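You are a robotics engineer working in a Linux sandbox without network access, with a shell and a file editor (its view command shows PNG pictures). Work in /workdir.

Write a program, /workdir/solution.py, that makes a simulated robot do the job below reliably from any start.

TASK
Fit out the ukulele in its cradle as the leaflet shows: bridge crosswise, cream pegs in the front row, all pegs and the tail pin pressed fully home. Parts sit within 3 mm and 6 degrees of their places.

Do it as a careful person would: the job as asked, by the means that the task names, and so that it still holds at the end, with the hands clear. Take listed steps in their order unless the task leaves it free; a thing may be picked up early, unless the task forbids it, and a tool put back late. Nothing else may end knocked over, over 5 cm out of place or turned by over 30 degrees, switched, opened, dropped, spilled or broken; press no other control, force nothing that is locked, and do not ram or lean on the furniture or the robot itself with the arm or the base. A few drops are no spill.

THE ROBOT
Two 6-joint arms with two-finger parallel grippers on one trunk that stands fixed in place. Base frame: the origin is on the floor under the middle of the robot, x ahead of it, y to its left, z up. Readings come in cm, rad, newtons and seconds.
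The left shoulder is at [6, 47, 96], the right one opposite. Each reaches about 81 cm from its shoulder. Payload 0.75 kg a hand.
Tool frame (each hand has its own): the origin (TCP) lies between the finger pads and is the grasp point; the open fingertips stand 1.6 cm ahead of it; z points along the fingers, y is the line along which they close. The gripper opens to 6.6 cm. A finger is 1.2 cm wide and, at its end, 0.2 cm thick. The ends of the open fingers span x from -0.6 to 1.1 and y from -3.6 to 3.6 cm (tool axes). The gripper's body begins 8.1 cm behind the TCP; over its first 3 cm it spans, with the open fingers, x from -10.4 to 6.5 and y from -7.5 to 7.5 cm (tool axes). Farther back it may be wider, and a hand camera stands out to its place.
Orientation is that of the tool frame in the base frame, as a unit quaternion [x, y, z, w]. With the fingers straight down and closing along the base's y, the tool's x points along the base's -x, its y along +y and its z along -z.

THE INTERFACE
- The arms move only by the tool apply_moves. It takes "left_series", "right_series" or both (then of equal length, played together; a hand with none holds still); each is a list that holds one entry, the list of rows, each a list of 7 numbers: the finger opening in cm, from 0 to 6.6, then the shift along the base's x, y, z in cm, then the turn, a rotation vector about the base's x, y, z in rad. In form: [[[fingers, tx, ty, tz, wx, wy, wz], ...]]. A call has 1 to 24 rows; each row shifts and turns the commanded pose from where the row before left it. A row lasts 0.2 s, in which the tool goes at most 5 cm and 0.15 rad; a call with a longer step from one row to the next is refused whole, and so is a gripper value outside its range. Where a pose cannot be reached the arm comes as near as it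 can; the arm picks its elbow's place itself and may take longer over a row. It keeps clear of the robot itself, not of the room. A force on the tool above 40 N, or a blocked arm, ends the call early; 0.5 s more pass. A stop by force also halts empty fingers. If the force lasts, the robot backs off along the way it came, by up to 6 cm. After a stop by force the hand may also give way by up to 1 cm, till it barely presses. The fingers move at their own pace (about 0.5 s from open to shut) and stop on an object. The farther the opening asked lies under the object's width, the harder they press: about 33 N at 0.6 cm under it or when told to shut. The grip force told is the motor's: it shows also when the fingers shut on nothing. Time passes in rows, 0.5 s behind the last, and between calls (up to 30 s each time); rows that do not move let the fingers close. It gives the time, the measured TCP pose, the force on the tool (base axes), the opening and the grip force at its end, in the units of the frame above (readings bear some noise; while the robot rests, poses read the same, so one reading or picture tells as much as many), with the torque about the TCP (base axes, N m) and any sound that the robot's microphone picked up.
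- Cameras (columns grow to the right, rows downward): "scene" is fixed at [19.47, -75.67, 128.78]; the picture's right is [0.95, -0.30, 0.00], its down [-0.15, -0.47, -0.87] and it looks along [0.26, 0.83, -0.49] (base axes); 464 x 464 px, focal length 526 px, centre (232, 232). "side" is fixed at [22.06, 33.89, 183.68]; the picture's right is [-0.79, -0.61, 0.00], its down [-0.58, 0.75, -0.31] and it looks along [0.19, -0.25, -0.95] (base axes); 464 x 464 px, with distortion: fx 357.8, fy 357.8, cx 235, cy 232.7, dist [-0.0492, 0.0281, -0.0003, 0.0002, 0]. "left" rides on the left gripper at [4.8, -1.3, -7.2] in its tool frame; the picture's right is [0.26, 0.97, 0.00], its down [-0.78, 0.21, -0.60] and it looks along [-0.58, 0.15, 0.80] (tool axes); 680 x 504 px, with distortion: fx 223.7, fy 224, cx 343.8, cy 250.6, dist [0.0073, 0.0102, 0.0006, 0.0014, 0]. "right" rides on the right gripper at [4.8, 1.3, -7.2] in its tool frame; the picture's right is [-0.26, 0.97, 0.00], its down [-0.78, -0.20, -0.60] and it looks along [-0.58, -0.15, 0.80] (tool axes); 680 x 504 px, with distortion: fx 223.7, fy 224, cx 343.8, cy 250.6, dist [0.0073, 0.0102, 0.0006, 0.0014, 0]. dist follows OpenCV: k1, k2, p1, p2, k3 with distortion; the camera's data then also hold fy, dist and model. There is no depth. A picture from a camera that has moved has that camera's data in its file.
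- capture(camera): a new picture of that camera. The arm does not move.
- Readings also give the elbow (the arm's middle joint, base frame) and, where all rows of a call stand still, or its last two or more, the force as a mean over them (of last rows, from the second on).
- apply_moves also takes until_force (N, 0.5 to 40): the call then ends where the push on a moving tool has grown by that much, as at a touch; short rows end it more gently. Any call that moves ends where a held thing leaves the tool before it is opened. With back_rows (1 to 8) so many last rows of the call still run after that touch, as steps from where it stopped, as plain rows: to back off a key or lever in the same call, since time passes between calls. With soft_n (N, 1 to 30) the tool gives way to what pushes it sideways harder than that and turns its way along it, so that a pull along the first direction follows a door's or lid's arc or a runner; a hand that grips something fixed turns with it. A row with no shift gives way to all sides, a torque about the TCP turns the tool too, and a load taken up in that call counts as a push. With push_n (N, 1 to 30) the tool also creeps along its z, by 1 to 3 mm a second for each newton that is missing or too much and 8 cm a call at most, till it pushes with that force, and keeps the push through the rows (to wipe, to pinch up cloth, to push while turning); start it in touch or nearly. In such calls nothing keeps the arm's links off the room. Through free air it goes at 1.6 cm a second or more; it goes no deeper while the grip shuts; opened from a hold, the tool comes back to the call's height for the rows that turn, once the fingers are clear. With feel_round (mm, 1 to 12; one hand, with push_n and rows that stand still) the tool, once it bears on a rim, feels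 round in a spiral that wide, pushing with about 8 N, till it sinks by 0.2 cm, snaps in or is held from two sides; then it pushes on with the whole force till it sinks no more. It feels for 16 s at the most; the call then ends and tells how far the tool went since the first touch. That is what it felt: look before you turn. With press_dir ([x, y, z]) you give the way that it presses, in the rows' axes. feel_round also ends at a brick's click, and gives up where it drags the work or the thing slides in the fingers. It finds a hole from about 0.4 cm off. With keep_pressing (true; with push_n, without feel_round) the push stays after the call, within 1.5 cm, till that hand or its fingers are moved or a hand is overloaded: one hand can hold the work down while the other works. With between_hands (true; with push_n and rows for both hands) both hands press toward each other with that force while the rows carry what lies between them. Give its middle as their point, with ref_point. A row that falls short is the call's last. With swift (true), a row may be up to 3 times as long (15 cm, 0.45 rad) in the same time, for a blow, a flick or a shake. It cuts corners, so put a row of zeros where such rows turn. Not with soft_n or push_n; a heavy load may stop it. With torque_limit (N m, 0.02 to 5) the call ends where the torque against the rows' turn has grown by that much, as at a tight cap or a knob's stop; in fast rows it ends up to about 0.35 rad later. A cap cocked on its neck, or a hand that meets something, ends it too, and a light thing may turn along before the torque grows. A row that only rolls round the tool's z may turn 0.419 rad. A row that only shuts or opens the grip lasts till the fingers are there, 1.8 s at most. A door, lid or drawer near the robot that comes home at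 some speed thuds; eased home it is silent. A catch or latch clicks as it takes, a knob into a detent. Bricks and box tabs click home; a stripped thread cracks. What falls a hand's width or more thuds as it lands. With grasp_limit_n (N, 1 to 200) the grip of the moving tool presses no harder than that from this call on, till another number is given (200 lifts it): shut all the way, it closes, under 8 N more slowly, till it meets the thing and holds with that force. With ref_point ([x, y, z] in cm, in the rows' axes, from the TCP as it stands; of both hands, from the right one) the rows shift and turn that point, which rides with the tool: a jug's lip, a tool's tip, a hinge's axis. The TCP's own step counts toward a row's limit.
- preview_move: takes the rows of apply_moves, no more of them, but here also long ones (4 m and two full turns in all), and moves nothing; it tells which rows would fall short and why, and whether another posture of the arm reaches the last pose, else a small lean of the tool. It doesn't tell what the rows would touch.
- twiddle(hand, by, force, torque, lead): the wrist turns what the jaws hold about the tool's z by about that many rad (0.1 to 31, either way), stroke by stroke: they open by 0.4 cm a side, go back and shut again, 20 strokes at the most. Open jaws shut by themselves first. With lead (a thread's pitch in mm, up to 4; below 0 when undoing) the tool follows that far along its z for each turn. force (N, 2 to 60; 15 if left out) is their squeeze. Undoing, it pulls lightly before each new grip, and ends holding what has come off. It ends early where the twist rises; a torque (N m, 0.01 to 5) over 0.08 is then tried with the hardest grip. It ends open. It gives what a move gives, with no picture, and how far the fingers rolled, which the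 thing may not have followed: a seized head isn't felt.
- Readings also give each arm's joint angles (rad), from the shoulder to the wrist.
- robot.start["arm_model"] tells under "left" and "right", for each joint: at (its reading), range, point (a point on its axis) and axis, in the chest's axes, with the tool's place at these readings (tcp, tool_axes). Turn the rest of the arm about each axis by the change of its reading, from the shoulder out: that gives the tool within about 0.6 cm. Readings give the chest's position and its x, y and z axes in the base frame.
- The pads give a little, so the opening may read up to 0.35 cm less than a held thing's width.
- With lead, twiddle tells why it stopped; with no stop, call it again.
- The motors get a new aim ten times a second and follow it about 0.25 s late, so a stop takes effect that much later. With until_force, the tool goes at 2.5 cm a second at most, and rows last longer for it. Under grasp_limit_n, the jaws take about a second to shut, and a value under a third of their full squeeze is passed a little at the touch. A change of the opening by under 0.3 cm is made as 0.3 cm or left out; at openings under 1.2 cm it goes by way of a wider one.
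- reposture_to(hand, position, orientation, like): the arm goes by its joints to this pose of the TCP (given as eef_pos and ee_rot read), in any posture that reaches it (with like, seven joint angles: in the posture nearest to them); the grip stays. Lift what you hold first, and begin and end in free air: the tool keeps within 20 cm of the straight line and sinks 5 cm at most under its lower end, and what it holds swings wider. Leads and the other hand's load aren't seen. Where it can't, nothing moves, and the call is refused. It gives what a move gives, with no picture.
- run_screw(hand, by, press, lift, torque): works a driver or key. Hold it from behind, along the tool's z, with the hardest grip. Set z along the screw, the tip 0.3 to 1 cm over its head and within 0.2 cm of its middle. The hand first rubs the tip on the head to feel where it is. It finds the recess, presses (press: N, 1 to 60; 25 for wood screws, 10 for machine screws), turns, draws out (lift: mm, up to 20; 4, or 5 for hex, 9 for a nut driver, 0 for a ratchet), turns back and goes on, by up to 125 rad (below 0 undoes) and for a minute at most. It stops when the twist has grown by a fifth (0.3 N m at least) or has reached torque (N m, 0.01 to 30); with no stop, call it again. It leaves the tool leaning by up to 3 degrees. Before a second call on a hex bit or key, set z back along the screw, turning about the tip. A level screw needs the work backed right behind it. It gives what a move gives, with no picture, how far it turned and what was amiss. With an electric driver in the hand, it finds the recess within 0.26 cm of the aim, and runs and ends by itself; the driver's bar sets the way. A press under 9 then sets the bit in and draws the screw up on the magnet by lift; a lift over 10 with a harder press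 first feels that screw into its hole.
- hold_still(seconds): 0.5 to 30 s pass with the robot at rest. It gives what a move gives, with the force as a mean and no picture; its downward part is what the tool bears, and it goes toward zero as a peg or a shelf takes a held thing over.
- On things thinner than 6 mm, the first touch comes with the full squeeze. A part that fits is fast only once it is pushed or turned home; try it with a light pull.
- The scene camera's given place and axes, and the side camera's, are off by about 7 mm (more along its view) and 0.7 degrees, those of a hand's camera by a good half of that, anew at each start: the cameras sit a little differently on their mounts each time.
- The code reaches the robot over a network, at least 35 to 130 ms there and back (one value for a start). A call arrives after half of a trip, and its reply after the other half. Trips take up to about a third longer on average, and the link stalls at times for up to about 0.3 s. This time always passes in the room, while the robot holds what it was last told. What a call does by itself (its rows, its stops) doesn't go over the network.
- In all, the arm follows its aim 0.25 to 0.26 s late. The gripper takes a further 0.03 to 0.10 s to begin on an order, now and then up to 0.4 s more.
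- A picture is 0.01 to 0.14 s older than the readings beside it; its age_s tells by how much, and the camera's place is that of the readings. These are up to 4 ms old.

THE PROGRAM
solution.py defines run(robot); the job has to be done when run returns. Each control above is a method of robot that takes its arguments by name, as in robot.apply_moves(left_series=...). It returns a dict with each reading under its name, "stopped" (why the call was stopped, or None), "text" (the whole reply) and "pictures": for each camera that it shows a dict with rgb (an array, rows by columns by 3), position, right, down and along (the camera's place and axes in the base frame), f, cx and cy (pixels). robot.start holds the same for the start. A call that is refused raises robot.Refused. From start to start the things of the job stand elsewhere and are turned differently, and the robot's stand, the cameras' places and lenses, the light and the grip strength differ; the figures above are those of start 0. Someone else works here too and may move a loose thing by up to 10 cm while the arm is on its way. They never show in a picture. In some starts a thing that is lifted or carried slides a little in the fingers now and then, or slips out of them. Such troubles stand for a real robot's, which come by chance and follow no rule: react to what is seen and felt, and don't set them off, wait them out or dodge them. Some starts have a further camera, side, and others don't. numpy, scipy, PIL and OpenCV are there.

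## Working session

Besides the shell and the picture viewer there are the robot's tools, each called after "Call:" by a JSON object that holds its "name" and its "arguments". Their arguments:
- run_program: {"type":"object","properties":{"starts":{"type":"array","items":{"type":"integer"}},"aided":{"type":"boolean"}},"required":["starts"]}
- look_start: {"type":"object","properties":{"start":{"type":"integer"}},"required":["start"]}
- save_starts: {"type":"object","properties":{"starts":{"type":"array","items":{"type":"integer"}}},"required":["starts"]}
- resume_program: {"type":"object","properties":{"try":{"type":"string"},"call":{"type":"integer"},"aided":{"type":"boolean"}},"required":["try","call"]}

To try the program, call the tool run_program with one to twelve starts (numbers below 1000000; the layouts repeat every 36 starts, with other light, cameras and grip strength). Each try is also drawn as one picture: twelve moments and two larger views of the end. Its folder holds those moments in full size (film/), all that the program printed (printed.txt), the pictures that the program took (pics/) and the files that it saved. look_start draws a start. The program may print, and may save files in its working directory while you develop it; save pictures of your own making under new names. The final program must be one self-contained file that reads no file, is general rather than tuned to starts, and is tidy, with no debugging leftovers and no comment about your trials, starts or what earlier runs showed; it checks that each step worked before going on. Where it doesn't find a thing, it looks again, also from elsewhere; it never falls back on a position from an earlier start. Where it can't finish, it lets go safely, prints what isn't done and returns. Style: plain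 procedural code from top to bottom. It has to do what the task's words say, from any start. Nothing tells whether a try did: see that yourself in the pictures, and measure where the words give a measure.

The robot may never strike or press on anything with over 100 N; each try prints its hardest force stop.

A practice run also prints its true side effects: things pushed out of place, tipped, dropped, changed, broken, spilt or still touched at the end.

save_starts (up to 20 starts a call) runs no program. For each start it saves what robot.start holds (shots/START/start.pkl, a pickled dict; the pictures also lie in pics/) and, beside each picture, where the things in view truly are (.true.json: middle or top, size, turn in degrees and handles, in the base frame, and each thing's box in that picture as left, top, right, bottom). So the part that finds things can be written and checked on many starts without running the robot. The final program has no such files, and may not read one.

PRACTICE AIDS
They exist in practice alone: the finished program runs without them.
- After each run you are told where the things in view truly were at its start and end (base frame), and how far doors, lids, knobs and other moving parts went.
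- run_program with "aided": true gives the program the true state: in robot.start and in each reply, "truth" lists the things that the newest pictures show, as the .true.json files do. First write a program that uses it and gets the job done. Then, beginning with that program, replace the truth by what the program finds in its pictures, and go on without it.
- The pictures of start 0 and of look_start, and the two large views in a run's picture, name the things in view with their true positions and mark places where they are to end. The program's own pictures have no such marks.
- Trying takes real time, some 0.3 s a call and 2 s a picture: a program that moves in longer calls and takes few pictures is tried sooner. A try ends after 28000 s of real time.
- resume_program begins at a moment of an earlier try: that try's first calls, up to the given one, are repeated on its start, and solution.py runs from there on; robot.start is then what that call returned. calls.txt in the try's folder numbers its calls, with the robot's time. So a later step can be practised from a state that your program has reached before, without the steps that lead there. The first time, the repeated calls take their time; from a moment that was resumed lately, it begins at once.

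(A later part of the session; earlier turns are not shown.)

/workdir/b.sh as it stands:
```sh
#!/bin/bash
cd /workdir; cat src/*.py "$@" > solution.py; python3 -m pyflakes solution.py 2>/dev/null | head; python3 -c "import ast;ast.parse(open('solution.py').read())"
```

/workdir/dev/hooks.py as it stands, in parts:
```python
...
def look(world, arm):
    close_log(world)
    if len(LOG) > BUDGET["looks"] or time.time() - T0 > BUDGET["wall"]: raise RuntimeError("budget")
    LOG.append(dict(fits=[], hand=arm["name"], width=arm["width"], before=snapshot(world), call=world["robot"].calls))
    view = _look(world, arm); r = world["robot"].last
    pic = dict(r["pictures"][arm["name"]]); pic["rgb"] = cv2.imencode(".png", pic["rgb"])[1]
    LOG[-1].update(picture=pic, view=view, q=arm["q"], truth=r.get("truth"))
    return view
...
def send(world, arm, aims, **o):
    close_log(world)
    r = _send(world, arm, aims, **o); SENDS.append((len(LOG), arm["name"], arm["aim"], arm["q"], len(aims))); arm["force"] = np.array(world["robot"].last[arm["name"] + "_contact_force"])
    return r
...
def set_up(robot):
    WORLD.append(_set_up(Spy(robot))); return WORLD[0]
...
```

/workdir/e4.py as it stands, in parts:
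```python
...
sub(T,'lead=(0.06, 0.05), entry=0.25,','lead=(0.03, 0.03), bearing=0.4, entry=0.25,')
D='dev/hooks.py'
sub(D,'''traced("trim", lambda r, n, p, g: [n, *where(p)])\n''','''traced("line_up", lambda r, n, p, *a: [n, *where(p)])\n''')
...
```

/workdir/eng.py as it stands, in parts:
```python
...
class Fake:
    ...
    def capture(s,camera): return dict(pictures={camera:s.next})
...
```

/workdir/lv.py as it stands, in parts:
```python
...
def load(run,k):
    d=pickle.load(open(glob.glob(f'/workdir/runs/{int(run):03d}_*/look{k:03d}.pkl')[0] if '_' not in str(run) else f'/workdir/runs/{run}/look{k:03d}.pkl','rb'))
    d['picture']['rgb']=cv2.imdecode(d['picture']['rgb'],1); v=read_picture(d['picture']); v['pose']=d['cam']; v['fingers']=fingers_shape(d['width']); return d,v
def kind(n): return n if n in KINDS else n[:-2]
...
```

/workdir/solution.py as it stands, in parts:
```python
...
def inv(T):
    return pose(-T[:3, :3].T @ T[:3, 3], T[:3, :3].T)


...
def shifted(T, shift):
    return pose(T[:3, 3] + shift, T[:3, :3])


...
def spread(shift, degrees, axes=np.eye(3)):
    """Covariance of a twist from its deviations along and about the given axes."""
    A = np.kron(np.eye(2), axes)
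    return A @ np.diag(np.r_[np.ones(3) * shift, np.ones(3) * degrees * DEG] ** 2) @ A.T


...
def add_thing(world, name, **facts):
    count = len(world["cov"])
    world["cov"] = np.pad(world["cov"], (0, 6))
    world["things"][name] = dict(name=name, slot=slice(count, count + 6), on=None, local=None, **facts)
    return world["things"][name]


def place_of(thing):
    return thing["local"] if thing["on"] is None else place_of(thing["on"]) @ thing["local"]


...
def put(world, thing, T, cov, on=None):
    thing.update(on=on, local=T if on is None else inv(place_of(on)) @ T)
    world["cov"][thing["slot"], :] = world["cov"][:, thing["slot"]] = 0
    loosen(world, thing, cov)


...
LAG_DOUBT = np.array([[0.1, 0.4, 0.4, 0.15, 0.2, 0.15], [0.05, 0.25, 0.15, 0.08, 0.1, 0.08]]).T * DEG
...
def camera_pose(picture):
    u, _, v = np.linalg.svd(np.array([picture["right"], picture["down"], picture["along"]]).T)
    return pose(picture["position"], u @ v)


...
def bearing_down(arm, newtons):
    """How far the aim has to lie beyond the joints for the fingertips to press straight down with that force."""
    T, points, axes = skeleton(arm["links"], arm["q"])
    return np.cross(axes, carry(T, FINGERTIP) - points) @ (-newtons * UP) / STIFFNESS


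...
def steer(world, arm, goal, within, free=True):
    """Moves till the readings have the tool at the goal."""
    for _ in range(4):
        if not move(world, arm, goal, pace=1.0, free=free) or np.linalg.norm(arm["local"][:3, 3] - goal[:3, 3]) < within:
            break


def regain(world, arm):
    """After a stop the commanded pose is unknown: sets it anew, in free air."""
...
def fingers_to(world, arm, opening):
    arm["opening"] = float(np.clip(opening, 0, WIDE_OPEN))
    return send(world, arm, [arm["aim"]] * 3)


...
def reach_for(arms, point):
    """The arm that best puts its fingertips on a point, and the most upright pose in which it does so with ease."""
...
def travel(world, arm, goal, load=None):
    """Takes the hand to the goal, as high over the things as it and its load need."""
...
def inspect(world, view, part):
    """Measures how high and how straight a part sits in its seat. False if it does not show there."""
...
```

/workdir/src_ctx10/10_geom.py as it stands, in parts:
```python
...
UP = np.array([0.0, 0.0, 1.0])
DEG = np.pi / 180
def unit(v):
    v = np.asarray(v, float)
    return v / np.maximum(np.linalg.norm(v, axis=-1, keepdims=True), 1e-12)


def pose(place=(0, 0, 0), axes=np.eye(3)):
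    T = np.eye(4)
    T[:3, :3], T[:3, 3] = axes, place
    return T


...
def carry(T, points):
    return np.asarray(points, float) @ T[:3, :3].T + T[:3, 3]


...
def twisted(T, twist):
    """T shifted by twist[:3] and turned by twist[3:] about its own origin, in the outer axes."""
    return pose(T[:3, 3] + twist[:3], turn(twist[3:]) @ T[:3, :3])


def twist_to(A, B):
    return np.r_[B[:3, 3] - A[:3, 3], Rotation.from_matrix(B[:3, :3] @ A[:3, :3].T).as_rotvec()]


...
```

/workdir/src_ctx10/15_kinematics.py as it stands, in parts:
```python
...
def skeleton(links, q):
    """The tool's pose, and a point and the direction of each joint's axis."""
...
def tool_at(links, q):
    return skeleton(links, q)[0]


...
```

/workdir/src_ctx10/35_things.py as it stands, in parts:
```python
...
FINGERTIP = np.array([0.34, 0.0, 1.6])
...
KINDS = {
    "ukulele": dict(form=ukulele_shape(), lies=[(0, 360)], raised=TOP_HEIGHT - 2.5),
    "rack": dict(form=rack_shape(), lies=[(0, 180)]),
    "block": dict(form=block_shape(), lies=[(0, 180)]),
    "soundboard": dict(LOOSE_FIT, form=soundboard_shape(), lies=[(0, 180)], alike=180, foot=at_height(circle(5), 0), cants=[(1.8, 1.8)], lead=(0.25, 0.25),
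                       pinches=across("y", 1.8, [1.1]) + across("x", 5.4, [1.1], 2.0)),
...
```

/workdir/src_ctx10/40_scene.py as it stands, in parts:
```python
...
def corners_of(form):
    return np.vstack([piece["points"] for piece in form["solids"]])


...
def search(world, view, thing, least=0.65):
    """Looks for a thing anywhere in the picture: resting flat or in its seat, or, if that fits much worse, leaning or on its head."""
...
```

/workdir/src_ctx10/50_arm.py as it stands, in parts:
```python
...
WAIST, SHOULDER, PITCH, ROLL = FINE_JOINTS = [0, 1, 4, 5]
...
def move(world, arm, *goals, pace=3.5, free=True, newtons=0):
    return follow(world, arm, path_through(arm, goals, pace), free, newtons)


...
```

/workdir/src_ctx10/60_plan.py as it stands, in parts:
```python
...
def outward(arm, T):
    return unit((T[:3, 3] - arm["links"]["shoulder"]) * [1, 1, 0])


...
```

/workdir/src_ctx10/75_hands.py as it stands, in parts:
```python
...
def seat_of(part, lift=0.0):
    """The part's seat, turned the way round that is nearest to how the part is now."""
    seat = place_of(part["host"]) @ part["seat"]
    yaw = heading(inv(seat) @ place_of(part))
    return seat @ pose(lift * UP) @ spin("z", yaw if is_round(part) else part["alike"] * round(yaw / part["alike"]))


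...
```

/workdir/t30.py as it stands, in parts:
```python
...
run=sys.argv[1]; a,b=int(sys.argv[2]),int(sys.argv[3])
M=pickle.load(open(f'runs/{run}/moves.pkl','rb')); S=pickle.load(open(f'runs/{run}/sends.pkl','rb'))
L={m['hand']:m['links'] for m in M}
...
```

```bash
cd /workdir && cat dev/x3.py dev/x4.py | cut -c1-220
```

```text
def run(robot):
    world = set_up(robot); arm = world["arms"][1]; robot = world["robot"]; D = []
    def rec(tag):
        r = robot.last; D.append(dict(tag=tag, aim=arm["aim"].copy(), q=arm["q"], F=r["right_contact_force"], M=r["right_torque"], t=r["time"], links=arm["links"], qr=r["right_joint angles"]))
    def repost(aim):
        T = tool_at(arm["links"], aim)
        note(world, robot.reposture_to(hand="right", position=T[:3, 3].tolist(), like=np.insert(aim, 2, 0).tolist(), orientation=Rotation.from_matrix(T[:3, :3]).as_quat().tolist())); arm["aim"] = aim
    regain(world, arm)
    T = pointing(arm, 57, -22, 88, 12); move(world, arm, shifted(T, 3 * UP)); move(world, arm, T, pace=1); rec("start")
    print(robot.last["text"])
    for _ in range(5): send(world, arm, [arm["aim"]] * 3); rec("zero")
    for j, step in ((4, 0.15), (0, 0.05), (2, 0.15)):
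        for s in [1] * 10 + [-1] * 10:
            send(world, arm, [arm["aim"] + s * step * DEG * np.eye(6)[j]] * 3); rec("step%d" % j)
    base = arm["aim"].copy(); dice = np.random.default_rng(0)
    for j in (4, 0):
        for _ in range(6):
            e = np.eye(6)[j] * DEG
            repost(base - 1.2 * e); rec("rback%d" % j); repost(base + dice.uniform(-0.2, 0.2) * e); rec("rep%d" % j)
    print(robot.last["text"])
    pickle.dump(D, open("x3.pkl", "wb"))


def line_up(world, part, offset=np.zeros(3)):
    arm = part["hand"]
    for _ in range(5):
        if not see_held(world, part):
            return False
        goal = shifted(seat_of(part, part["depth"] + 0.5), offset)
        heights, aside = standing_over(part, goal)
        if aside < 0.17 and np.abs(heights).max() < 0.3:
            break
        steer(world, arm, goal @ inv(part["local"]), 0.15)
    return True

def feel(world, part, push):
    arm = part["hand"]; close_log(world); t = CLOCK[0]
    r = world["robot"].apply_moves(**{arm["name"] + "_series": [[[0, 0, 0, 0, 0, 0, 0]] * 3]}, push_n=push, feel_round=4, press_dir=[0, 0, -1])
    note(world, r); arm.update(aim=arm["q"], astray=True); arm["force"] = np.array(r[arm["name"] + "_contact_force"])
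    say("FEEL", CLOCK[0] - t, *where(part))

def wiggle(world, part):
    arm = part["hand"]; t = CLOCK[0]
    out = unit((arm["local"][:3, 3] - arm["links"]["shoulder"]) * [1, 1, 0]); T = tool_at(arm["links"], arm["aim"])
    k = np.arange(1, 23); s = np.minimum(k / 20, 1)
    offs = np.outer(0.6 * np.sin(np.pi * s) ** 0.5 * np.sin(2 * np.pi * k / 5) * (k < 21), out) + np.outer(0.8 * np.sin(2 * np.pi * s), np.cross(UP, out))
    send(world, arm, [joints_for(arm["links"], shifted(T, o)) for o in np.nan_to_num(offs)])
    say("WIGGLE", CLOCK[0] - t, *where(part))

def lift_out(world, part):
    move(world, part["hand"], shifted(part["hand"]["local"], (0.8 - standing_over(part, seat_of(part, part["depth"]))[0].min()) * UP), pace=0.4, free=False)
    regain(world, part["hand"])

def _run(robot):
    world = set_up(robot); th = world["things"]; dice = np.random.default_rng(1)
    for arm in world["arms"]: regain(world, arm)
    survey(world, lambda arm, k: k >= 3 and (arm["name"] == "left" or not missing(world)))
    for name in ("soundboard", "fretboard", "nut", "saddle", "medallion 1", "cream peg 2"):
        part = th[name]
        for _ in range(3):
            if not known(part) and not find(world, part): break
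            seats = twins(part, place_of(part["host"]) @ part["seat"] @ pose(0.2 * UP))
            plan = plan_transfer(world, part, seats)
            if plan["cost"] < 40 and pick(world, part, plan): break
        if not known(part) or not held(part): say("SKIP", name); continue
        arm = part["hand"]
        tools = seats @ inv(part["local"]); goal = seats[strain(arm, tools).argmin()]; say("strain", strain(arm, tools).min(), plan["cost"])
        travel(world, arm, shifted(goal, (part["depth"] + 1.5) * UP + part.get("aside", 0)) @ inv(part["local"]), part)
        if "aside" in part: see_held(world, part); move(world, arm, shifted(goal, (part["depth"] + 1.0) * UP) @ inv(part["local"]), pace=1)
        trials = ["wiggle", "feel"] * 3 if "peg" not in name else ["wiggle", "wiggle", "feel"]
        for n, method in enumerate(trials):
            a = dice.uniform(0, 6.3); offset = 0.12 * np.array([np.cos(a), np.sin(a), 0])
            if not line_up(world, part, offset): break
            move(world, arm, shifted(seat_of(part, part["depth"] - 0.2), offset) @ inv(part["local"]), pace=0.3, free=False)
            say("DOWN", name, method, *where(part))
            if method == "feel": feel(world, part, 14 if "peg" in name else 6)
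            else:
                wiggle(world, part)
                move(world, arm, shifted(arm["local"], -0.3 * UP), pace=0.3, free=False)
            if not see_held(world, part): break
            if n < len(trials) - 1: lift_out(world, part)
        if held(part):
            let_go(world, part, part["host"]); regain(world, arm); part["done"] = make_sure(world, part)
```

```bash
cd /workdir && cat > t43.py <<'E'
"""press geometry: where the fingertips end up on the peg, and the force implied by the joints' deflection"""
from lv import *
import re
def presses(run):
    M=pickle.load(open(f'runs/{run}/moves.pkl','rb')); out=[]; snap=False; name=None; cur=[]
    for l in open(f'runs/{run}/log.txt'):
        w=l.split()
        if 'snap' in l: snap=True
        if w[1]=='pick': name=re.search(r'pick (.*) (True|False) (left|right)',l)[1]
        if w[1]=='press' and ('peg' in name or 'pin' in name): out.append((name,int(w[0]),int(w[2]),snap))
        if w[1]=='fit_part': snap=False
    for name,k,N,snap in out:
        m=[m for m in M if m['look']-1==k and m['newtons']][0]
        D=pickle.load(open(f'runs/{run}/look{k:03d}.pkl','rb')); A=D['after'][m['hand']]; err=twist_to(tool_at(m['links'],D['q']),A)
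        T0=A; T1=twisted(tool_at(m['links'],m['q']),err); P=D['after'][name]; top=carry(P,corners_of(KINDS[kind(name)]['form'])[:,2].max()*UP)
        o=unit((P[:3,3]-m['links']['shoulder'])*[1,1,0]); B=np.array([o,np.cross(UP,o),UP])
        yield dict(run=run,name=name,k=k,N=N,snap=snap,ran=m['ran'],tilt=np.arcsin(-T0[2,0])/DEG,before=B@(carry(T0,FINGERTIP)-top),after=B@(carry(T1,FINGERTIP)-top),F=B@m['force'],dq=(m['aim']-m['q'])/DEG,q=m['q'],reach=np.linalg.norm((P[:3,3]-m['links']['shoulder'])[:2]),m=m)
if __name__=='__main__':
    for run in sys.argv[1:]:
        for p in presses(run):
            print(run[4:],p['name'][:3]+p['name'][-1],p['k'],p['N'],'SNAP' if p['snap'] else '-   ','' if p['ran'] else 'stop','tilt %.0f'%p['tilt'],'R %.0f'%p['reach'],p['before'].round(2),p['after'].round(2),'F',p['F'].round(0))
E
python3 t43.py 022_start36 022_start20 022_start38 | sed -E 's/ +/ /g'
```

```text
start36 bla1 100 18 SNAP tilt 25 R 67 [0.44 0.02 0.73] [ 0.2 -0.06 0.21] F [-13. -0. 18.]
start36 bla3 122 18 SNAP tilt 20 R 64 [0.49 0.01 0.61] [ 0.13 -0.12 -0.23] F [24. -1. 23.]
start36 cre1 144 18 - tilt 20 R 63 [ 0.49 -0.08 0.68] [ 0.24 -0.2 0.14] F [ 7. -2. 23.]
start36 cre1 147 22 - tilt 19 R 63 [ 0.26 -0.1 0.53] [ 0.23 -0.12 0.27] F [ 7. -2. 28.]
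start36 cre1 150 26 - tilt 20 R 63 [ 0.41 -0.04 0.9 ] [ 0.23 -0.11 0.28] F [-21. -1. 26.]
start36 cre1 153 30 - tilt 20 R 63 [0.54 0.02 1.22] [ 0.13 -0.04 0.14] F [-15. -0. 32.]
start36 cre1 156 22 - stop tilt 20 R 63 [0.43 0.03 0.52] [0.34 0.02 0.29] F [-8. 0. -1.]
start36 cre1 159 26 - tilt 20 R 63 [ 0.3 -0.08 0.68] [ 0.17 -0.05 0.09] F [ 8. -1. 31.]
start36 cre1 162 30 - tilt 20 R 63 [ 0.53 -0.14 0.97] [ 0.32 -0.27 0.27] F [-1. -1. 30.]
start36 cre1 165 26 - stop tilt 20 R 63 [ 0.44 -0.12 0.62] [ 0.37 -0.04 0.19] F [-7. 0. -2.]
start36 cre1 168 30 - tilt 20 R 63 [ 0.37 -0.05 0.6 ] [ 0.19 -0.04 0.05] F [-9. -3. 31.]
start36 cre1 171 30 - tilt 20 R 63 [ 0.35 -0.07 0.71] [ 0.15 -0.07 0.14] F [19. -1. 33.]
start36 cre2 186 18 - tilt 15 R 62 [ 0.43 -0.03 0.58] [ 0.28 -0.09 0.09] F [-3. -1. 18.]
start36 cre2 189 22 - tilt 15 R 62 [ 0.47 -0.08 0.7 ] [ 0.36 -0.12 0.14] F [25. -2. 25.]
start36 cre2 192 26 - stop tilt 15 R 62 [ 0.41 -0.09 0.66] [ 0.38 -0.12 0.15] F [-6. 0. -2.]
start36 cre2 195 30 - stop tilt 15 R 62 [0.63 0.02 0.87] [ 0.32 -0.04 0.04] F [-6. -0. -1.]
start36 cre2 198 22 SNAP tilt 15 R 62 [0.34 0.06 0.6 ] [ 0.17 -0.11 -0.14] F [-6. 0. 22.]
start36 cre3 211 18 SNAP tilt 10 R 60 [0.43 0.05 0.7 ] [ 0.51 0.12 -0.21] F [-18. 1. 16.]
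start36 cre4 224 18 SNAP tilt 5 R 59 [ 0.41 -0.04 0.62] [ 0.46 0.18 -0.28] F [-11. -1. 19.]
start20 tain 84 18 SNAP tilt 5 R 59 [0.54 0.06 0.39] [ 0.13 0.05 -0.29] F [24. -1. 16.]
start20 bla1 131 18 - tilt -0 R 55 [-0.03 0.05 0.4 ] [ 0.03 0.06 -0.15] F [-4. 0. 17.]
start20 bla1 134 22 - tilt 0 R 55 [0.03 0.03 0.57] [-0.21 0.05 -0.23] F [-11. 1. 20.]
start20 bla1 137 26 - stop tilt -0 R 55 [-0.02 0.07 0.52] [-0.15 0.12 -0.18] F [-11. 1. -1.]
start20 bla1 140 30 - tilt -0 R 55 [-0.1 0.04 0.26] [-0.24 -0.01 -0.29] F [ 3. 1. 28.]
start20 bla1 143 22 - tilt -0 R 55 [-0.04 0. 0.54] [-0.23 -0.01 -0.25] F [ 2. -0. 25.]
start20 bla1 146 26 - tilt -0 R 55 [-0.17 -0.04 0.29] [-0.26 -0.09 -0.29] F [-2. 0. 27.]
start20 bla1 149 30 - tilt -0 R 55 [-0.11 0.01 0.4 ] [-0.26 -0.01 -0.3 ] F [-13. 2. 29.]
start20 bla1 152 26 - tilt 0 R 55 [0.11 0.04 0.47] [-0.08 -0.03 -0.29] F [26. 1. 30.]
start20 bla1 155 30 - stop tilt 0 R 55 [0.03 0.03 0.52] [-0.2 -0.04 -0.21] F [-15. 0. -1.]
start20 bla1 158 30 - stop tilt -0 R 55 [-0.07 -0.05 0.49] [-0.11 -0.22 -0.15] F [-15. -0. -0.]
start20 bla2 171 18 SNAP tilt -0 R 54 [-0.04 -0.03 0.41] [-0.09 -0.01 -0.41] F [20. -1. 22.]
start20 cre1 202 18 SNAP tilt -0 R 51 [ 0.03 -0.07 0.5 ] [-0.2 0.13 -0.42] F [12. -1. 22.]
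start20 cre2 215 18 SNAP tilt 0 R 50 [0.13 0.07 0.48] [ 0.06 0.16 -0.31] F [17. 1. 20.]
start20 cre3 228 18 SNAP tilt -0 R 49 [-0.03 0.12 0.41] [-0.03 0.02 -0.16] F [-5. 2. 22.]
start38 tain 65 18 SNAP tilt 5 R 57 [ 0.45 -0.05 0.42] [-0.09 0.1 -0.49] F [18. 1. 20.]
start38 bla1 94 18 SNAP tilt 25 R 66 [ 0.44 -0.02 0.63] [ 0.4 -0.12 0.14] F [-1. -1. 19.]
start38 bla3 116 18 SNAP tilt 20 R 63 [ 0.52 -0.09 0.64] [ 0.19 -0.16 0.19] F [ 9. -1. 23.]
start38 cre1 137 18 - tilt 15 R 62 [0.46 0.08 0.63] [0.35 0.12 0.11] F [-9. -1. 19.]
start38 cre1 140 22 - tilt 15 R 62 [0.39 0.05 0.66] [0.37 0.16 0.08] F [ 8. -1. 27.]
start38 cre1 143 26 SNAP tilt 15 R 62 [ 0.44 -0.07 0.64] [ 0.38 -0.11 0.17] F [14. -1. 25.]
start38 cre2 156 18 - tilt 10 R 60 [0.42 0.01 0.37] [0.45 0.01 0.16] F [-22. -1. 18.]
start38 cre2 159 22 - stop tilt 10 R 60 [0.46 0.01 0.53] [ 0.36 -0.12 0.25] F [3. 1. 1.]
start38 cre2 162 26 SNAP tilt 10 R 60 [0.43 0.01 0.42] [ 0.16 -0.21 -0.12] F [-1. -0. 27.]
```

```bash
cd /workdir && cat > mkres.py <<'E'
"""mkres.py RUN LOOK SCRIPT: builds a solution.py that goes on from that look of a run; SCRIPT defines go(world)"""
from lv import *
import base64, subprocess
run,k,script=sys.argv[1],int(sys.argv[2]),sys.argv[3]
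M=pickle.load(open(f'runs/{run}/moves.pkl','rb')); S=pickle.load(open(f'runs/{run}/sends.pkl','rb'))
D=pickle.load(open(f'runs/{run}/look{k:03d}.pkl','rb')); arms={}
for h in ('left','right'):
    m=[m for m in M if m['hand']==h and m['look']<=k][-1]; s=[s for s in S if s[1]==h and s[0]<=k][-1]
    for j in range(k,-1,-1):
        d=pickle.load(open(f'runs/{run}/look{j:03d}.pkl','rb'))
        if d['hand']==h: break
    arms[h]=dict(links=m['links'],lags=m['lags'],q=D['q'] if h==D['hand'] else s[3],aim=s[2],mount=inv(d['after'][h])@d['cam'],told_mount=inv(tool_at(m['links'],d['q']))@camera_pose(d['picture']),width=D['width'] if h==D['hand'] else 6.6)
blob=base64.b64encode(pickle.dumps(dict(arms=arms,after=D['after'],hand=D['hand']))).decode()
open('/tmp/res.py','w').write('''
import base64
STATE = pickle.loads(base64.b64decode("%s"))
def add_arm(world, hand):
    a = STATE["arms"][hand]
    arm = add_thing(world, hand, **a, lag_cov=(LAG_DOUBT[..., None] / 2) ** 2 * np.eye(2), opening=a["width"], looked_from=a["q"], astray=True, parked=hand != STATE["hand"], force=np.zeros(3), placed=True)
    put(world, arm, STATE["after"][hand], spread(0.1, 0.3))
    return arm
def _run(robot):
    world = set_up(robot); th = world["things"]; A = STATE["after"]; world["begun"] = True
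    put(world, th["table"], A["table"], spread([0, 0, 0.03], 0))
    for n, t in th.items():
        if "form" in t and n in A:
            on = th["table"]
            if "host" in t:
                if t["host"]["name"] in A and np.linalg.norm((A[t["host"]["name"]] @ t["seat"] - A[n])[:3, 3]) < 0.8: on = t["host"]; t.update(done=True, hand=th[STATE["hand"]])
                elif "kept" in t and t["kept"][0]["name"] in A and np.linalg.norm((A[t["kept"][0]["name"]] @ t["kept"][1] - A[n])[:3, 3]) < 0.5: on = t["kept"][0]; on["stocked"] = True
            put(world, t, A[n], spread(0.05, 0.3), on)
    go(world)
def true_of(world, word):
    return [(t["centre"], t.get("tilt"), t.get("turn")) for t in world["robot"].last.get("truth") or [] if word in t["name"]]
''' % blob)
subprocess.run(['./b.sh','dev/hooks.py','/tmp/res.py',script]); print('resume at call',D['call']+1)
E
cat > dev/y1.py <<'E'

def go(world):
    th = world["things"]; part = th["black peg 1"]; arm = th["right"]; regain(world, arm)
    inspect(world, look(world, arm), part); r = world["robot"].last; print([k for k in r], r["truth"][:2] if r.get("truth") else None)
    tool = reach_for([arm], carry(place_of(part), 2.75 * UP))[1]
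    arm["opening"] = 2.8
    travel(world, arm, shifted(tool, 3 * UP)); look(world, arm); steer(world, arm, tool, 0.15); fingers_to(world, arm, 0)
    for k in range(8):
        aim = arm["aim"] + bearing_down(arm, -3); send(world, arm, [aim] * 3); r = world["robot"].last
        F, z, heard = r["right_contact_force"], r["right_eef_pos"][2], r.get("heard"); look(world, arm)
        print(k, F, z, heard, arm["width"], true_of(world, "black tun")[:1])
E
python3 mkres.py 022_start20 132 dev/y1.py; sed -n 570,580p runs/022_start20/calls.txt
```

```text
resume at call 579
570 974.4 s apply_moves
571 975.8 s apply_moves
572 977.1 s apply_moves
573 977.2 s capture
574 979.1 s apply_moves
575 981.6 s apply_moves
576 982.8 s apply_moves
577 984.7 s apply_moves
578 986.1 s apply_moves
579 986.1 s capture
580 988.1 s apply_moves
```

Call:
{"name": "resume_program", "arguments": {"try": "022_start20", "call": 579, "aided": true}}

```text
start 20: the program ran to its end; ended at 1007 s after 24 calls; force stops 1, the hardest at 40 N; side effects: uke peg5 is still touched; picture: runs/023_start20/film.png
truly, at the start (base frame, cm): round soundboard middle [60.9, 35.9, 74.9], turned 22.0 degrees; cream bone saddle middle [39.0, 28.5, 75.4], turned -90.0 degrees; black string nut middle [46.2, 28.3, 74.9], turned 29.0 degrees; dark fretboard middle [40.0, -8.9, 75.2], turned -111.0 degrees; shell medallion middle [39.7, 10.2, 74.7], turned -74.0 degrees; shell medallion middle [43.2, 15.4, 74.7], turned 93.0 degrees; cream tuning peg middle [37.0, -30.5, 76.3], turned -90.0 degrees; cream tuning peg middle [37.0, -35.5, 76.3], turned -90.0 degrees; cream tuning peg middle [37.0, -40.5, 76.3], turned -90.0 degrees; cream tuning peg middle [37.0, -45.5, 76.3], turned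 -90.0 degrees; black tuning peg middle [42.5, -30.5, 76.3], turned -90.0 degrees; black tuning peg middle [42.5, -35.5, 76.3], turned -90.0 degrees; black tuning peg middle [42.5, -40.5, 76.3], turned -90.0 degrees; black tuning peg middle [42.5, -45.5, 76.3], turned -90.0 degrees; brass tail pin middle [39.7, -50.5, 76.0], turned -90.0 degrees; ukulele body middle [56.0, -10.7, 76.9], turned -90.0 degrees
truly, at the end (base frame, cm): round soundboard middle [56.0, 7.5, 78.1], turned 92.0 degrees; cream bone saddle middle [56.0, 7.5, 79.3], turned 92.0 degrees; black string nut middle [56.1, -24.3, 78.8], turned -90.0 degrees; dark fretboard middle [56.1, -13.5, 78.7], turned -90.0 degrees; shell medallion middle [53.3, -1.0, 78.1], turned -76.0 degrees; shell medallion middle [58.7, -0.9, 78.1], turned -31.0 degrees; cream tuning peg middle [37.0, -30.5, 76.3], turned -90.0 degrees; cream tuning peg middle [37.0, -35.5, 76.3], turned -90.0 degrees; cream tuning peg middle [37.0, -40.5, 76.3], turned -90.0 degrees; cream tuning peg middle [37.0, -45.5, 76.3], turned -90.0 degrees; black tuning peg middle [58.5, -27.9, 79.2], turned 16.0 degrees; black tuning peg middle [42.5, -35.5, 76.3], turned -90.0 degrees; black tuning peg middle [42.5, -40.5, 76.3], turned -90.0 degrees; black tuning peg middle [42.5, -45.5, 76.3], turned -90.0 degrees; brass tail pin middle [56.0, 15.8, 77.9], turned 122.0 degrees; ukulele body middle [56.0, -10.7, 77.4], turned -90.0 degrees
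['stopped', 'text', 'taken', 'truth', 'pictures'] [{'name': 'round soundboard', 'centre': [56.2, 7.3, 78.1], 'size': [10.0, 10.0, 1.8], 'yaw': 92.0, 'tilt': 0, 'foot_top_z': [77.2, 79.0]}, {'name': 'cream bone saddle', 'centre': [56.1, 7.4, 79.2], 'size': [0.4, 4.4, 1.9], 'yaw': 92.0, 'tilt': 0, 'foot_top_z': [78.3, 80.2]}]
0 [-27.2, -9.2, -1.8] 80.92 None 1.46 [([58.2, -28.1, 78.4], 1, None)]
1 [-8.5, -2.2, -1.3] 80.93 None 1.46 [([58.2, -28.1, 78.4], 1, None)]
2 [-9.9, -3.9, -2.0] 80.98 None 1.46 [([58.3, -28.1, 78.4], 1, None)]
3 [-23.1, -8.9, -4.7] 81.01 None 1.46 [([58.3, -28.1, 78.4], 1, None)]
4 [-23.9, -8.9, -6.0] 81.13 None 1.46 [([58.3, -28.0, 78.6], 2, None)]
5 [-18.5, -7.8, -7.8] 81.19 None 1.46 [([58.3, -28.0, 78.6], 3, None)]
6 [3.7, 0.5, -6.8] 81.29 None 1.46 [([58.4, -28.0, 78.7], 4, None)]
7 [-19.2, -6.7, -9.1] 81.8 None 1.46 [([58.5, -27.9, 79.2], 4, None)]
10 looks 24 calls 1007 s; wall 809
```

```bash
cd /workdir && cat > dev/y2.py <<'E'

def tr(world, part):
    r = world["robot"].capture(camera="right"); P = place_of(part)[:3, 3]
    t = min((t for t in r["truth"] if "peg" in t["name"]), key=lambda t: np.linalg.norm(np.array(t["centre"][:2]) - P[:2]))
    u = [t for t in r["truth"] if "ukul" in t["name"]]
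    return t["centre"], t["tilt"], t["foot_top_z"], (u[0]["centre"], u[0]["tilt"]) if u else None
def go(world):
    th = world["things"]; part = th["cream peg 1"]; arm = th["right"]; regain(world, arm)
    inspect(world, look(world, arm), part); print("before", tr(world, part))
    top = corners_of(part["form"])[:, 2].max() * UP
    arm, tool = reach_for(world["arms"], carry(place_of(part), top)); axes = tool[:3, :3]
    tip = axes @ (FINGERTIP - [np.clip(8 * axes[2, 0], -0.45, 0.45), 0, 0]); arm["opening"] = 0
    travel(world, arm, pose(carry(place_of(part), top) + 2 * UP - tip, axes)); look(world, arm)
    steer(world, arm, pose(carry(place_of(part), top) + 0.5 * UP - tip, axes), 0.12); look(world, arm)
    o = outward(arm, place_of(part)); B = np.array([o, np.cross(UP, o), UP])
    def rep(tag):
        r = world["robot"].last; F = np.array(r["right_contact_force"])
        print(tag, (B @ (carry(arm["local"], FINGERTIP) - carry(place_of(part), top))).round(2), (B @ F).round(0), r.get("heard"), bool(r["stopped"]), tr(world, part))
        return "snap" in world["heard"] or r["stopped"]
    move(world, arm, pose(carry(seat_of(part, 0.2), top) - tip, axes), pace=0.3, free=False, newtons=8); rep("8N")
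    base = arm["aim"].copy()
    for n in (14, 20):
        aim = base + bearing_down(arm, n - 8); send(world, arm, [aim] * 3)
        if rep("%dN" % n): return
    for w in (0.5, 1, 2, 3, 0, -0.5, -1, -2, -3):
        send(world, arm, [aim + w * DEG * np.eye(6)[WAIST]] * 3)
        if rep("waist %.1f" % w): return
E
python3 mkres.py 022_start36 145 dev/y2.py
```

```text
resume at call 602
```

Call:
{"name": "resume_program", "arguments": {"try": "022_start36", "call": 602, "aided": true}}

```text
start 36: the program ran to its end; ended at 1021 s after 34 calls; force stops 0; side effects: uke peg1 is still touched; picture: runs/024_start36/film.png
truly, at the start (base frame, cm): round soundboard middle [57.1, 50.2, 74.9], turned 24.0 degrees; cream bone saddle middle [44.0, 43.5, 75.4], turned -90.0 degrees; black string nut middle [44.7, 30.6, 74.9], turned -119.0 degrees; dark fretboard middle [46.8, 6.0, 75.2], turned -92.0 degrees; shell medallion middle [38.5, 27.2, 74.7], turned 134.0 degrees; shell medallion middle [40.4, 20.6, 74.7], turned 155.0 degrees; cream tuning peg middle [42.0, -15.5, 76.3], turned -90.0 degrees; cream tuning peg middle [42.0, -20.5, 76.3], turned -90.0 degrees; cream tuning peg middle [42.0, -25.5, 76.3], turned -90.0 degrees; cream tuning peg middle [42.0, -30.5, 76.3], turned -90.0 degrees; black tuning peg middle [47.5, -15.5, 76.3], turned -90.0 degrees; black tuning peg middle [47.5, -20.5, 76.3], turned -90.0 degrees; black tuning peg middle [47.5, -25.5, 76.3], turned -90.0 degrees; black tuning peg middle [47.5, -30.5, 76.3], turned -90.0 degrees; brass tail pin middle [44.7, -35.5, 76.0], turned -90.0 degrees; ukulele body middle [61.0, 4.3, 76.9], turned -90.0 degrees
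truly, at the end (base frame, cm): round soundboard middle [61.2, 22.4, 78.1], turned 90.0 degrees; cream bone saddle middle [61.2, 22.4, 79.2], turned -90.0 degrees; black string nut middle [60.9, -9.4, 78.1], turned 89.0 degrees; dark fretboard middle [61.0, 1.4, 78.2], turned -90.0 degrees; shell medallion middle [63.9, 13.9, 77.9], turned 45.0 degrees; shell medallion middle [58.4, 13.9, 77.9], turned -135.0 degrees; cream tuning peg middle [58.5, -13.2, 78.8], turned -45.0 degrees; cream tuning peg middle [42.0, -20.5, 76.3], turned -90.0 degrees; cream tuning peg middle [42.0, -25.5, 76.3], turned -90.0 degrees; cream tuning peg middle [42.0, -30.5, 76.3], turned -90.0 degrees; black tuning peg middle [63.2, -13.1, 78.4], turned -46.0 degrees; black tuning peg middle [63.1, -16.1, 78.4], turned -29.0 degrees; black tuning peg middle [63.1, -19.1, 78.4], turned -153.0 degrees; black tuning peg middle [63.1, -22.1, 78.4], turned -121.0 degrees; brass tail pin middle [61.2, 30.8, 78.0], turned 177.0 degrees; ukulele body middle [61.0, 4.2, 76.9], turned -90.0 degrees
before ([58.5, -13.1, 78.8], 6, [76.8, 80.8], ([61.0, 4.2, 76.9], 0))
8N [ 0.4  -0.05  0.2 ] [-11.  -1.   9.] None False ([58.5, -13.1, 78.8], 6, [76.8, 80.8], ([61.0, 4.2, 76.9], 0))
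14N [ 0.39 -0.06  0.2 ] [ 5. -0. 15.] None False ([58.5, -13.1, 78.8], 6, [76.8, 80.8], ([61.0, 4.2, 76.9], 0))
20N [ 0.37 -0.07  0.2 ] [-16.  -0.  16.] None False ([58.4, -13.1, 78.8], 6, [76.8, 80.8], ([61.0, 4.2, 76.9], 0))
waist 0.5 [ 0.37 -0.07  0.19] [20. -2. 22.] None False ([58.4, -13.1, 78.8], 6, [76.8, 80.8], ([61.0, 4.2, 76.9], 0))
waist 1.0 [ 0.36 -0.06  0.19] [12. -3. 21.] None False ([58.4, -13.1, 78.8], 6, [76.8, 80.8], ([61.0, 4.2, 76.9], 0))
waist 2.0 [0.38 0.06 0.19] [16. -7. 22.] None False ([58.4, -13.1, 78.8], 6, [76.8, 80.8], ([61.0, 4.2, 76.9], 0))
waist 3.0 [0.36 0.83 0.15] [-7. -9. 18.] None False ([58.4, -12.9, 78.8], 9, [76.8, 80.9], ([61.0, 4.2, 76.9], 0))
waist 0.0 [0.39 0.81 0.14] [-7.  2. 21.] None False ([58.4, -12.9, 78.8], 9, [76.8, 80.9], ([61.0, 4.2, 76.9], 0))
waist -0.5 [0.4  0.81 0.16] [-14.   4.  18.] None False ([58.4, -12.9, 78.8], 9, [76.8, 80.9], ([61.0, 4.2, 76.9], 0))
waist -1.0 [0.42 0.74 0.16] [-16.   6.  17.] None False ([58.4, -12.9, 78.8], 8, [76.8, 80.9], ([61.0, 4.2, 76.9], 0))
waist -2.0 [0.31 0.15 0.12] [15.  7. 22.] None False ([58.5, -13.1, 78.8], 5, [76.7, 80.8], ([61.0, 4.2, 76.9], 0))
waist -3.0 [0.33 0.1  0.12] [15. 11. 22.] None False ([58.5, -13.2, 78.8], 6, [76.7, 80.8], ([61.0, 4.2, 76.9], 0))
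3 looks 34 calls 1021 s; wall 869
```

```bash
cd /workdir && python3 - <<'E'
s=open('dev/y2.py').read()
a=s.index('    move(world, arm, pose(carry(seat_of(part, 0.2)')
s=s[:a]+'''    move(world, arm, pose(carry(seat_of(part, 0.2), top) - tip, axes), pace=0.3, free=False, newtons=7); rep("7N")
    base = arm["aim"].copy(); E = np.eye(6) * DEG
    for size in (0.6, 1.0, 1.5):
        k = np.arange(1, 24); r = size * np.sin(np.pi * k / 23) ** 0.7 * (k < 23); r = np.nan_to_num(r); a = 2 * np.pi * k / 8
        send(world, arm, [base + x * (1.6 * np.sin(p) * E[PITCH] + 0.8 * np.cos(p) * E[WAIST]) for x, p in zip(r, a)])
        if rep("stir %.1f" % size): return
    for n in (14, 20):
        aim = base + bearing_down(arm, n - 7); send(world, arm, [aim] * 3)
        if rep("%dN" % n): return
'''
open('dev/y3.py','w').write(s)
E
python3 mkres.py 022_start36 145 dev/y3.py
```

```text
resume at call 602
```

Call:
{"name": "resume_program", "arguments": {"try": "022_start36", "call": 602, "aided": true}}

```text
start 36: the program ran to its end; ended at 1026 s after 22 calls; force stops 0; side effects: uke peg1 is still touched; picture: runs/025_start36/film.png
truly, at the start (base frame, cm): round soundboard middle [57.1, 50.2, 74.9], turned 24.0 degrees; cream bone saddle middle [44.0, 43.5, 75.4], turned -90.0 degrees; black string nut middle [44.7, 30.6, 74.9], turned -119.0 degrees; dark fretboard middle [46.8, 6.0, 75.2], turned -92.0 degrees; shell medallion middle [38.5, 27.2, 74.7], turned 134.0 degrees; shell medallion middle [40.4, 20.6, 74.7], turned 155.0 degrees; cream tuning peg middle [42.0, -15.5, 76.3], turned -90.0 degrees; cream tuning peg middle [42.0, -20.5, 76.3], turned -90.0 degrees; cream tuning peg middle [42.0, -25.5, 76.3], turned -90.0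 degrees; cream tuning peg middle [42.0, -30.5, 76.3], turned -90.0 degrees; black tuning peg middle [47.5, -15.5, 76.3], turned -90.0 degrees; black tuning peg middle [47.5, -20.5, 76.3], turned -90.0 degrees; black tuning peg middle [47.5, -25.5, 76.3], turned -90.0 degrees; black tuning peg middle [47.5, -30.5, 76.3], turned -90.0 degrees; brass tail pin middle [44.7, -35.5, 76.0], turned -90.0 degrees; ukulele body middle [61.0, 4.3, 76.9], turned -90.0 degrees
truly, at the end (base frame, cm): round soundboard middle [61.2, 22.4, 78.1], turned 90.0 degrees; cream bone saddle middle [61.2, 22.4, 79.2], turned -90.0 degrees; black string nut middle [60.9, -9.4, 78.1], turned 89.0 degrees; dark fretboard middle [61.0, 1.4, 78.2], turned -90.0 degrees; shell medallion middle [63.9, 13.9, 77.9], turned 45.0 degrees; shell medallion middle [58.4, 13.9, 77.9], turned -135.0 degrees; cream tuning peg middle [58.5, -13.1, 78.7], turned -48.0 degrees; cream tuning peg middle [42.0, -20.5, 76.3], turned -90.0 degrees; cream tuning peg middle [42.0, -25.5, 76.3], turned -90.0 degrees; cream tuning peg middle [42.0, -30.5, 76.3], turned -90.0 degrees; black tuning peg middle [63.2, -13.1, 78.4], turned -46.0 degrees; black tuning peg middle [63.1, -16.1, 78.4], turned -29.0 degrees; black tuning peg middle [63.1, -19.1, 78.4], turned -153.0 degrees; black tuning peg middle [63.1, -22.1, 78.4], turned -121.0 degrees; brass tail pin middle [61.2, 30.8, 78.0], turned 177.0 degrees; ukulele body middle [61.0, 4.2, 76.9], turned -90.0 degrees
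before ([58.5, -13.1, 78.8], 6, [76.8, 80.8], ([61.0, 4.2, 76.9], 0))
7N [ 0.65 -0.13  0.27] [-19.  -2.  10.] None False ([58.5, -13.1, 78.8], 3, [76.8, 80.8], ([61.0, 4.2, 76.9], 0))
stir 0.6 [ 0.83 -0.12  0.22] [15. -1. 14.] None False ([58.6, -13.1, 78.8], 1, [76.8, 80.8], ([61.0, 4.2, 76.9], 0))
stir 1.0 [0.94 0.11 0.17] [ 2.  1. 12.] None False ([58.6, -12.9, 78.7], 3, [76.7, 80.7], ([61.0, 4.2, 76.9], 0))
stir 1.5 [1.04 0.06 0.24] [-3. -0.  9.] None False ([58.6, -12.9, 78.8], 3, [76.8, 80.8], ([61.0, 4.2, 76.9], 0))
14N [0.97 0.06 0.23] [17. -1. 18.] None False ([58.5, -13.0, 78.8], 3, [76.8, 80.8], ([61.0, 4.2, 76.9], 0))
20N [ 0.66 -0.08  0.18] [-9. -1. 19.] None False ([58.5, -13.1, 78.7], 4, [76.7, 80.7], ([61.0, 4.2, 76.9], 0))
3 looks 22 calls 1026 s; wall 47
```

```bash
cd /workdir && python3 - <<'E'
s=open('dev/y2.py').read()
a=s.index('    move(world, arm, pose(carry(seat_of(part, 0.2)')
s=s[:a]+'''    move(world, arm, pose(carry(seat_of(part, 0.2), top) - tip, axes), pace=0.3, free=False, newtons=20); rep("20N")
    base = arm["aim"].copy(); E = np.eye(6) * DEG; print((arm["aim"] - arm["q"]) / DEG)
    for w in (-0.5, -1, -1.5, -2, -2.5, -3, -3.5, -4):
        send(world, arm, [base + w * E[PITCH]] * 3)
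        if rep("pitch %.1f" % w): return
'''
open('dev/y3.py','w').write(s)
E
python3 mkres.py 022_start36 145 dev/y3.py
```

```text
resume at call 602
```

Call:
{"name": "resume_program", "arguments": {"try": "022_start36", "call": 602, "aided": true}}

```text
start 36: the program ran to its end; ended at 1014 s after 22 calls; force stops 0; side effects: uke peg1 is still touched; picture: runs/026_start36/film.png
truly, at the start (base frame, cm): round soundboard middle [57.1, 50.2, 74.9], turned 24.0 degrees; cream bone saddle middle [44.0, 43.5, 75.4], turned -90.0 degrees; black string nut middle [44.7, 30.6, 74.9], turned -119.0 degrees; dark fretboard middle [46.8, 6.0, 75.2], turned -92.0 degrees; shell medallion middle [38.5, 27.2, 74.7], turned 134.0 degrees; shell medallion middle [40.4, 20.6, 74.7], turned 155.0 degrees; cream tuning peg middle [42.0, -15.5, 76.3], turned -90.0 degrees; cream tuning peg middle [42.0, -20.5, 76.3], turned -90.0 degrees; cream tuning peg middle [42.0, -25.5, 76.3], turned -90.0 degrees; cream tuning peg middle [42.0, -30.5, 76.3], turned -90.0 degrees; black tuning peg middle [47.5, -15.5, 76.3], turned -90.0 degrees; black tuning peg middle [47.5, -20.5, 76.3], turned -90.0 degrees; black tuning peg middle [47.5, -25.5, 76.3], turned -90.0 degrees; black tuning peg middle [47.5, -30.5, 76.3], turned -90.0 degrees; brass tail pin middle [44.7, -35.5, 76.0], turned -90.0 degrees; ukulele body middle [61.0, 4.3, 76.9], turned -90.0 degrees
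truly, at the end (base frame, cm): round soundboard middle [61.2, 22.4, 78.1], turned 90.0 degrees; cream bone saddle middle [61.2, 22.4, 79.2], turned -90.0 degrees; black string nut middle [60.9, -9.4, 78.1], turned 89.0 degrees; dark fretboard middle [61.0, 1.4, 78.2], turned -90.0 degrees; shell medallion middle [63.9, 13.9, 77.9], turned 45.0 degrees; shell medallion middle [58.4, 13.9, 77.9], turned -135.0 degrees; cream tuning peg middle [58.6, -13.0, 78.4], turned -46.0 degrees; cream tuning peg middle [42.0, -20.5, 76.3], turned -90.0 degrees; cream tuning peg middle [42.0, -25.5, 76.3], turned -90.0 degrees; cream tuning peg middle [42.0, -30.5, 76.3], turned -90.0 degrees; black tuning peg middle [63.2, -13.1, 78.4], turned -46.0 degrees; black tuning peg middle [63.1, -16.1, 78.4], turned -29.0 degrees; black tuning peg middle [63.1, -19.1, 78.4], turned -153.0 degrees; black tuning peg middle [63.1, -22.1, 78.4], turned -121.0 degrees; brass tail pin middle [61.3, 30.8, 78.0], turned 177.0 degrees; ukulele body middle [61.0, 4.2, 76.9], turned -90.0 degrees
before ([58.5, -13.1, 78.8], 6, [76.8, 80.8], ([61.0, 4.2, 76.9], 0))
20N [ 0.37 -0.1   0.24] [-6. -2. 22.] None False ([58.5, -13.1, 78.8], 5, [76.8, 80.8], ([61.0, 4.2, 76.9], 0))
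[0.15235786 2.66209769 0.7879048  0.11938958 0.45125609 0.28317097]
pitch -0.5 [ 0.37 -0.09  0.23] [-7. -1. 24.] None False ([58.5, -13.1, 78.8], 6, [76.8, 80.8], ([61.0, 4.2, 76.9], 0))
pitch -1.0 [ 0.49 -0.1   0.19] [-13.  -1.  23.] None False ([58.5, -13.1, 78.8], 4, [76.8, 80.8], ([61.0, 4.2, 76.9], 0))
pitch -1.5 [ 0.73 -0.1   0.14] [ 1. -1. 23.] None False ([58.6, -13.0, 78.7], 2, [76.7, 80.7], ([61.0, 4.2, 76.9], 0))
pitch -2.0 [ 0.76 -0.11  0.13] [-13.  -2.  23.] None False ([58.6, -13.0, 78.7], 2, [76.7, 80.7], ([61.0, 4.2, 76.9], 0))
pitch -2.5 [ 0.87 -0.1  -0.2 ] [-14.  -1.  21.] snap False ([58.6, -13.0, 78.4], 3, [76.4, 80.4], ([61.0, 4.2, 76.9], 0))
3 looks 22 calls 1014 s; wall 25
```

```bash
cd /workdir && cat > t44.py <<'E'
from t43 import *
rows=[]
for d in sorted(glob.glob('runs/02[12]_start*')+glob.glob('runs/019_start*')):
    for p in presses(d[5:]):
        if not p['ran']: continue
        m=p['m']; T,pts,ax=skeleton(m['links'],m['q']); tq=np.cross(ax,carry(T,FINGERTIP)-pts)@(-p['F'][2]*UP)/100
        rows.append([p['tilt'],p['snap'],'peg' in p['name'],p['N'],p['F'][2],*(p['after']-p['before'])[:2],*tq,*p['dq'],*((m['q']-m['path'][-1])/DEG)])
A=np.array(rows); print(len(A))
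for lo,hi in ((-3,3),(3,13),(13,18),(18,40)):
    for s in (1,0):
        a=A[(A[:,0]>lo)&(A[:,0]<=hi)&(A[:,1]==s)&(A[:,2]==1)]
        if len(a): print('tilt',lo,hi,'snap',s,len(a),'N %.0f F %.0f'%tuple(a[:,3:5].mean(0)),'drift',a[:,5:7].mean(0).round(2),a[:,5:7].std(0).round(2),'tq',a[:,[8,9,11]].mean(0).round(2),'dq',a[:,[14,15,17]].mean(0).round(2),a[:,17].std().round(2),'q-path',a[:,[20,21,23]].mean(0).round(2))
E
python3 t44.py
```

```text
156
tilt -3 3 snap 1 47 N 18 F 21 drift [-0.19 -0.02] [0.17 0.08] tq [10.95  5.71 -0.12] dq [1.53 0.67 0.11] 0.35 q-path [ 0.08  0.41 -0.25]
tilt -3 3 snap 0 8 N 24 F 25 drift [-0.1  -0.03] [0.12 0.03] tq [13.63  7.04 -0.05] dq [2.33 0.69 0.02] 0.31 q-path [ 0.05  0.57 -0.26]
tilt 3 13 snap 1 14 N 19 F 22 drift [-0.25  0.04] [0.24 0.11] tq [12.94  6.91  0.57] dq [1.87 0.8  0.18] 0.38 q-path [-0.04  0.37  0.26]
tilt 3 13 snap 0 2 N 18 F 19 drift [-0.01  0.01] [0.04 0.01] tq [11.64  6.23  0.56] dq [ 1.74  1.02 -0.05] 0.47 q-path [ 0.01 -0.19  0.57]
tilt 13 18 snap 1 14 N 20 F 22 drift [-0.2  -0.03] [0.15 0.09] tq [13.97  7.65  1.07] dq [2.25 0.87 0.55] 0.55 q-path [-0.02  0.19  0.51]
tilt 13 18 snap 0 8 N 20 F 23 drift [-0.12  0.03] [0.17 0.07] tq [14.28  7.85  1.11] dq [2.29 0.59 0.68] 0.41 q-path [-0.28  0.35  0.37]
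tilt 18 40 snap 1 14 N 20 F 21 drift [-0.19 -0.05] [0.1  0.05] tq [13.76  7.78  1.6 ] dq [2.59 0.79 1.23] 0.5 q-path [-0.12  0.3   0.51]
tilt 18 40 snap 0 18 N 23 F 26 drift [-0.19 -0.03] [0.12 0.07] tq [16.68  9.4   1.77] dq [3.41 0.9  0.96] 0.37 q-path [-0.4   0.32  0.74]
```

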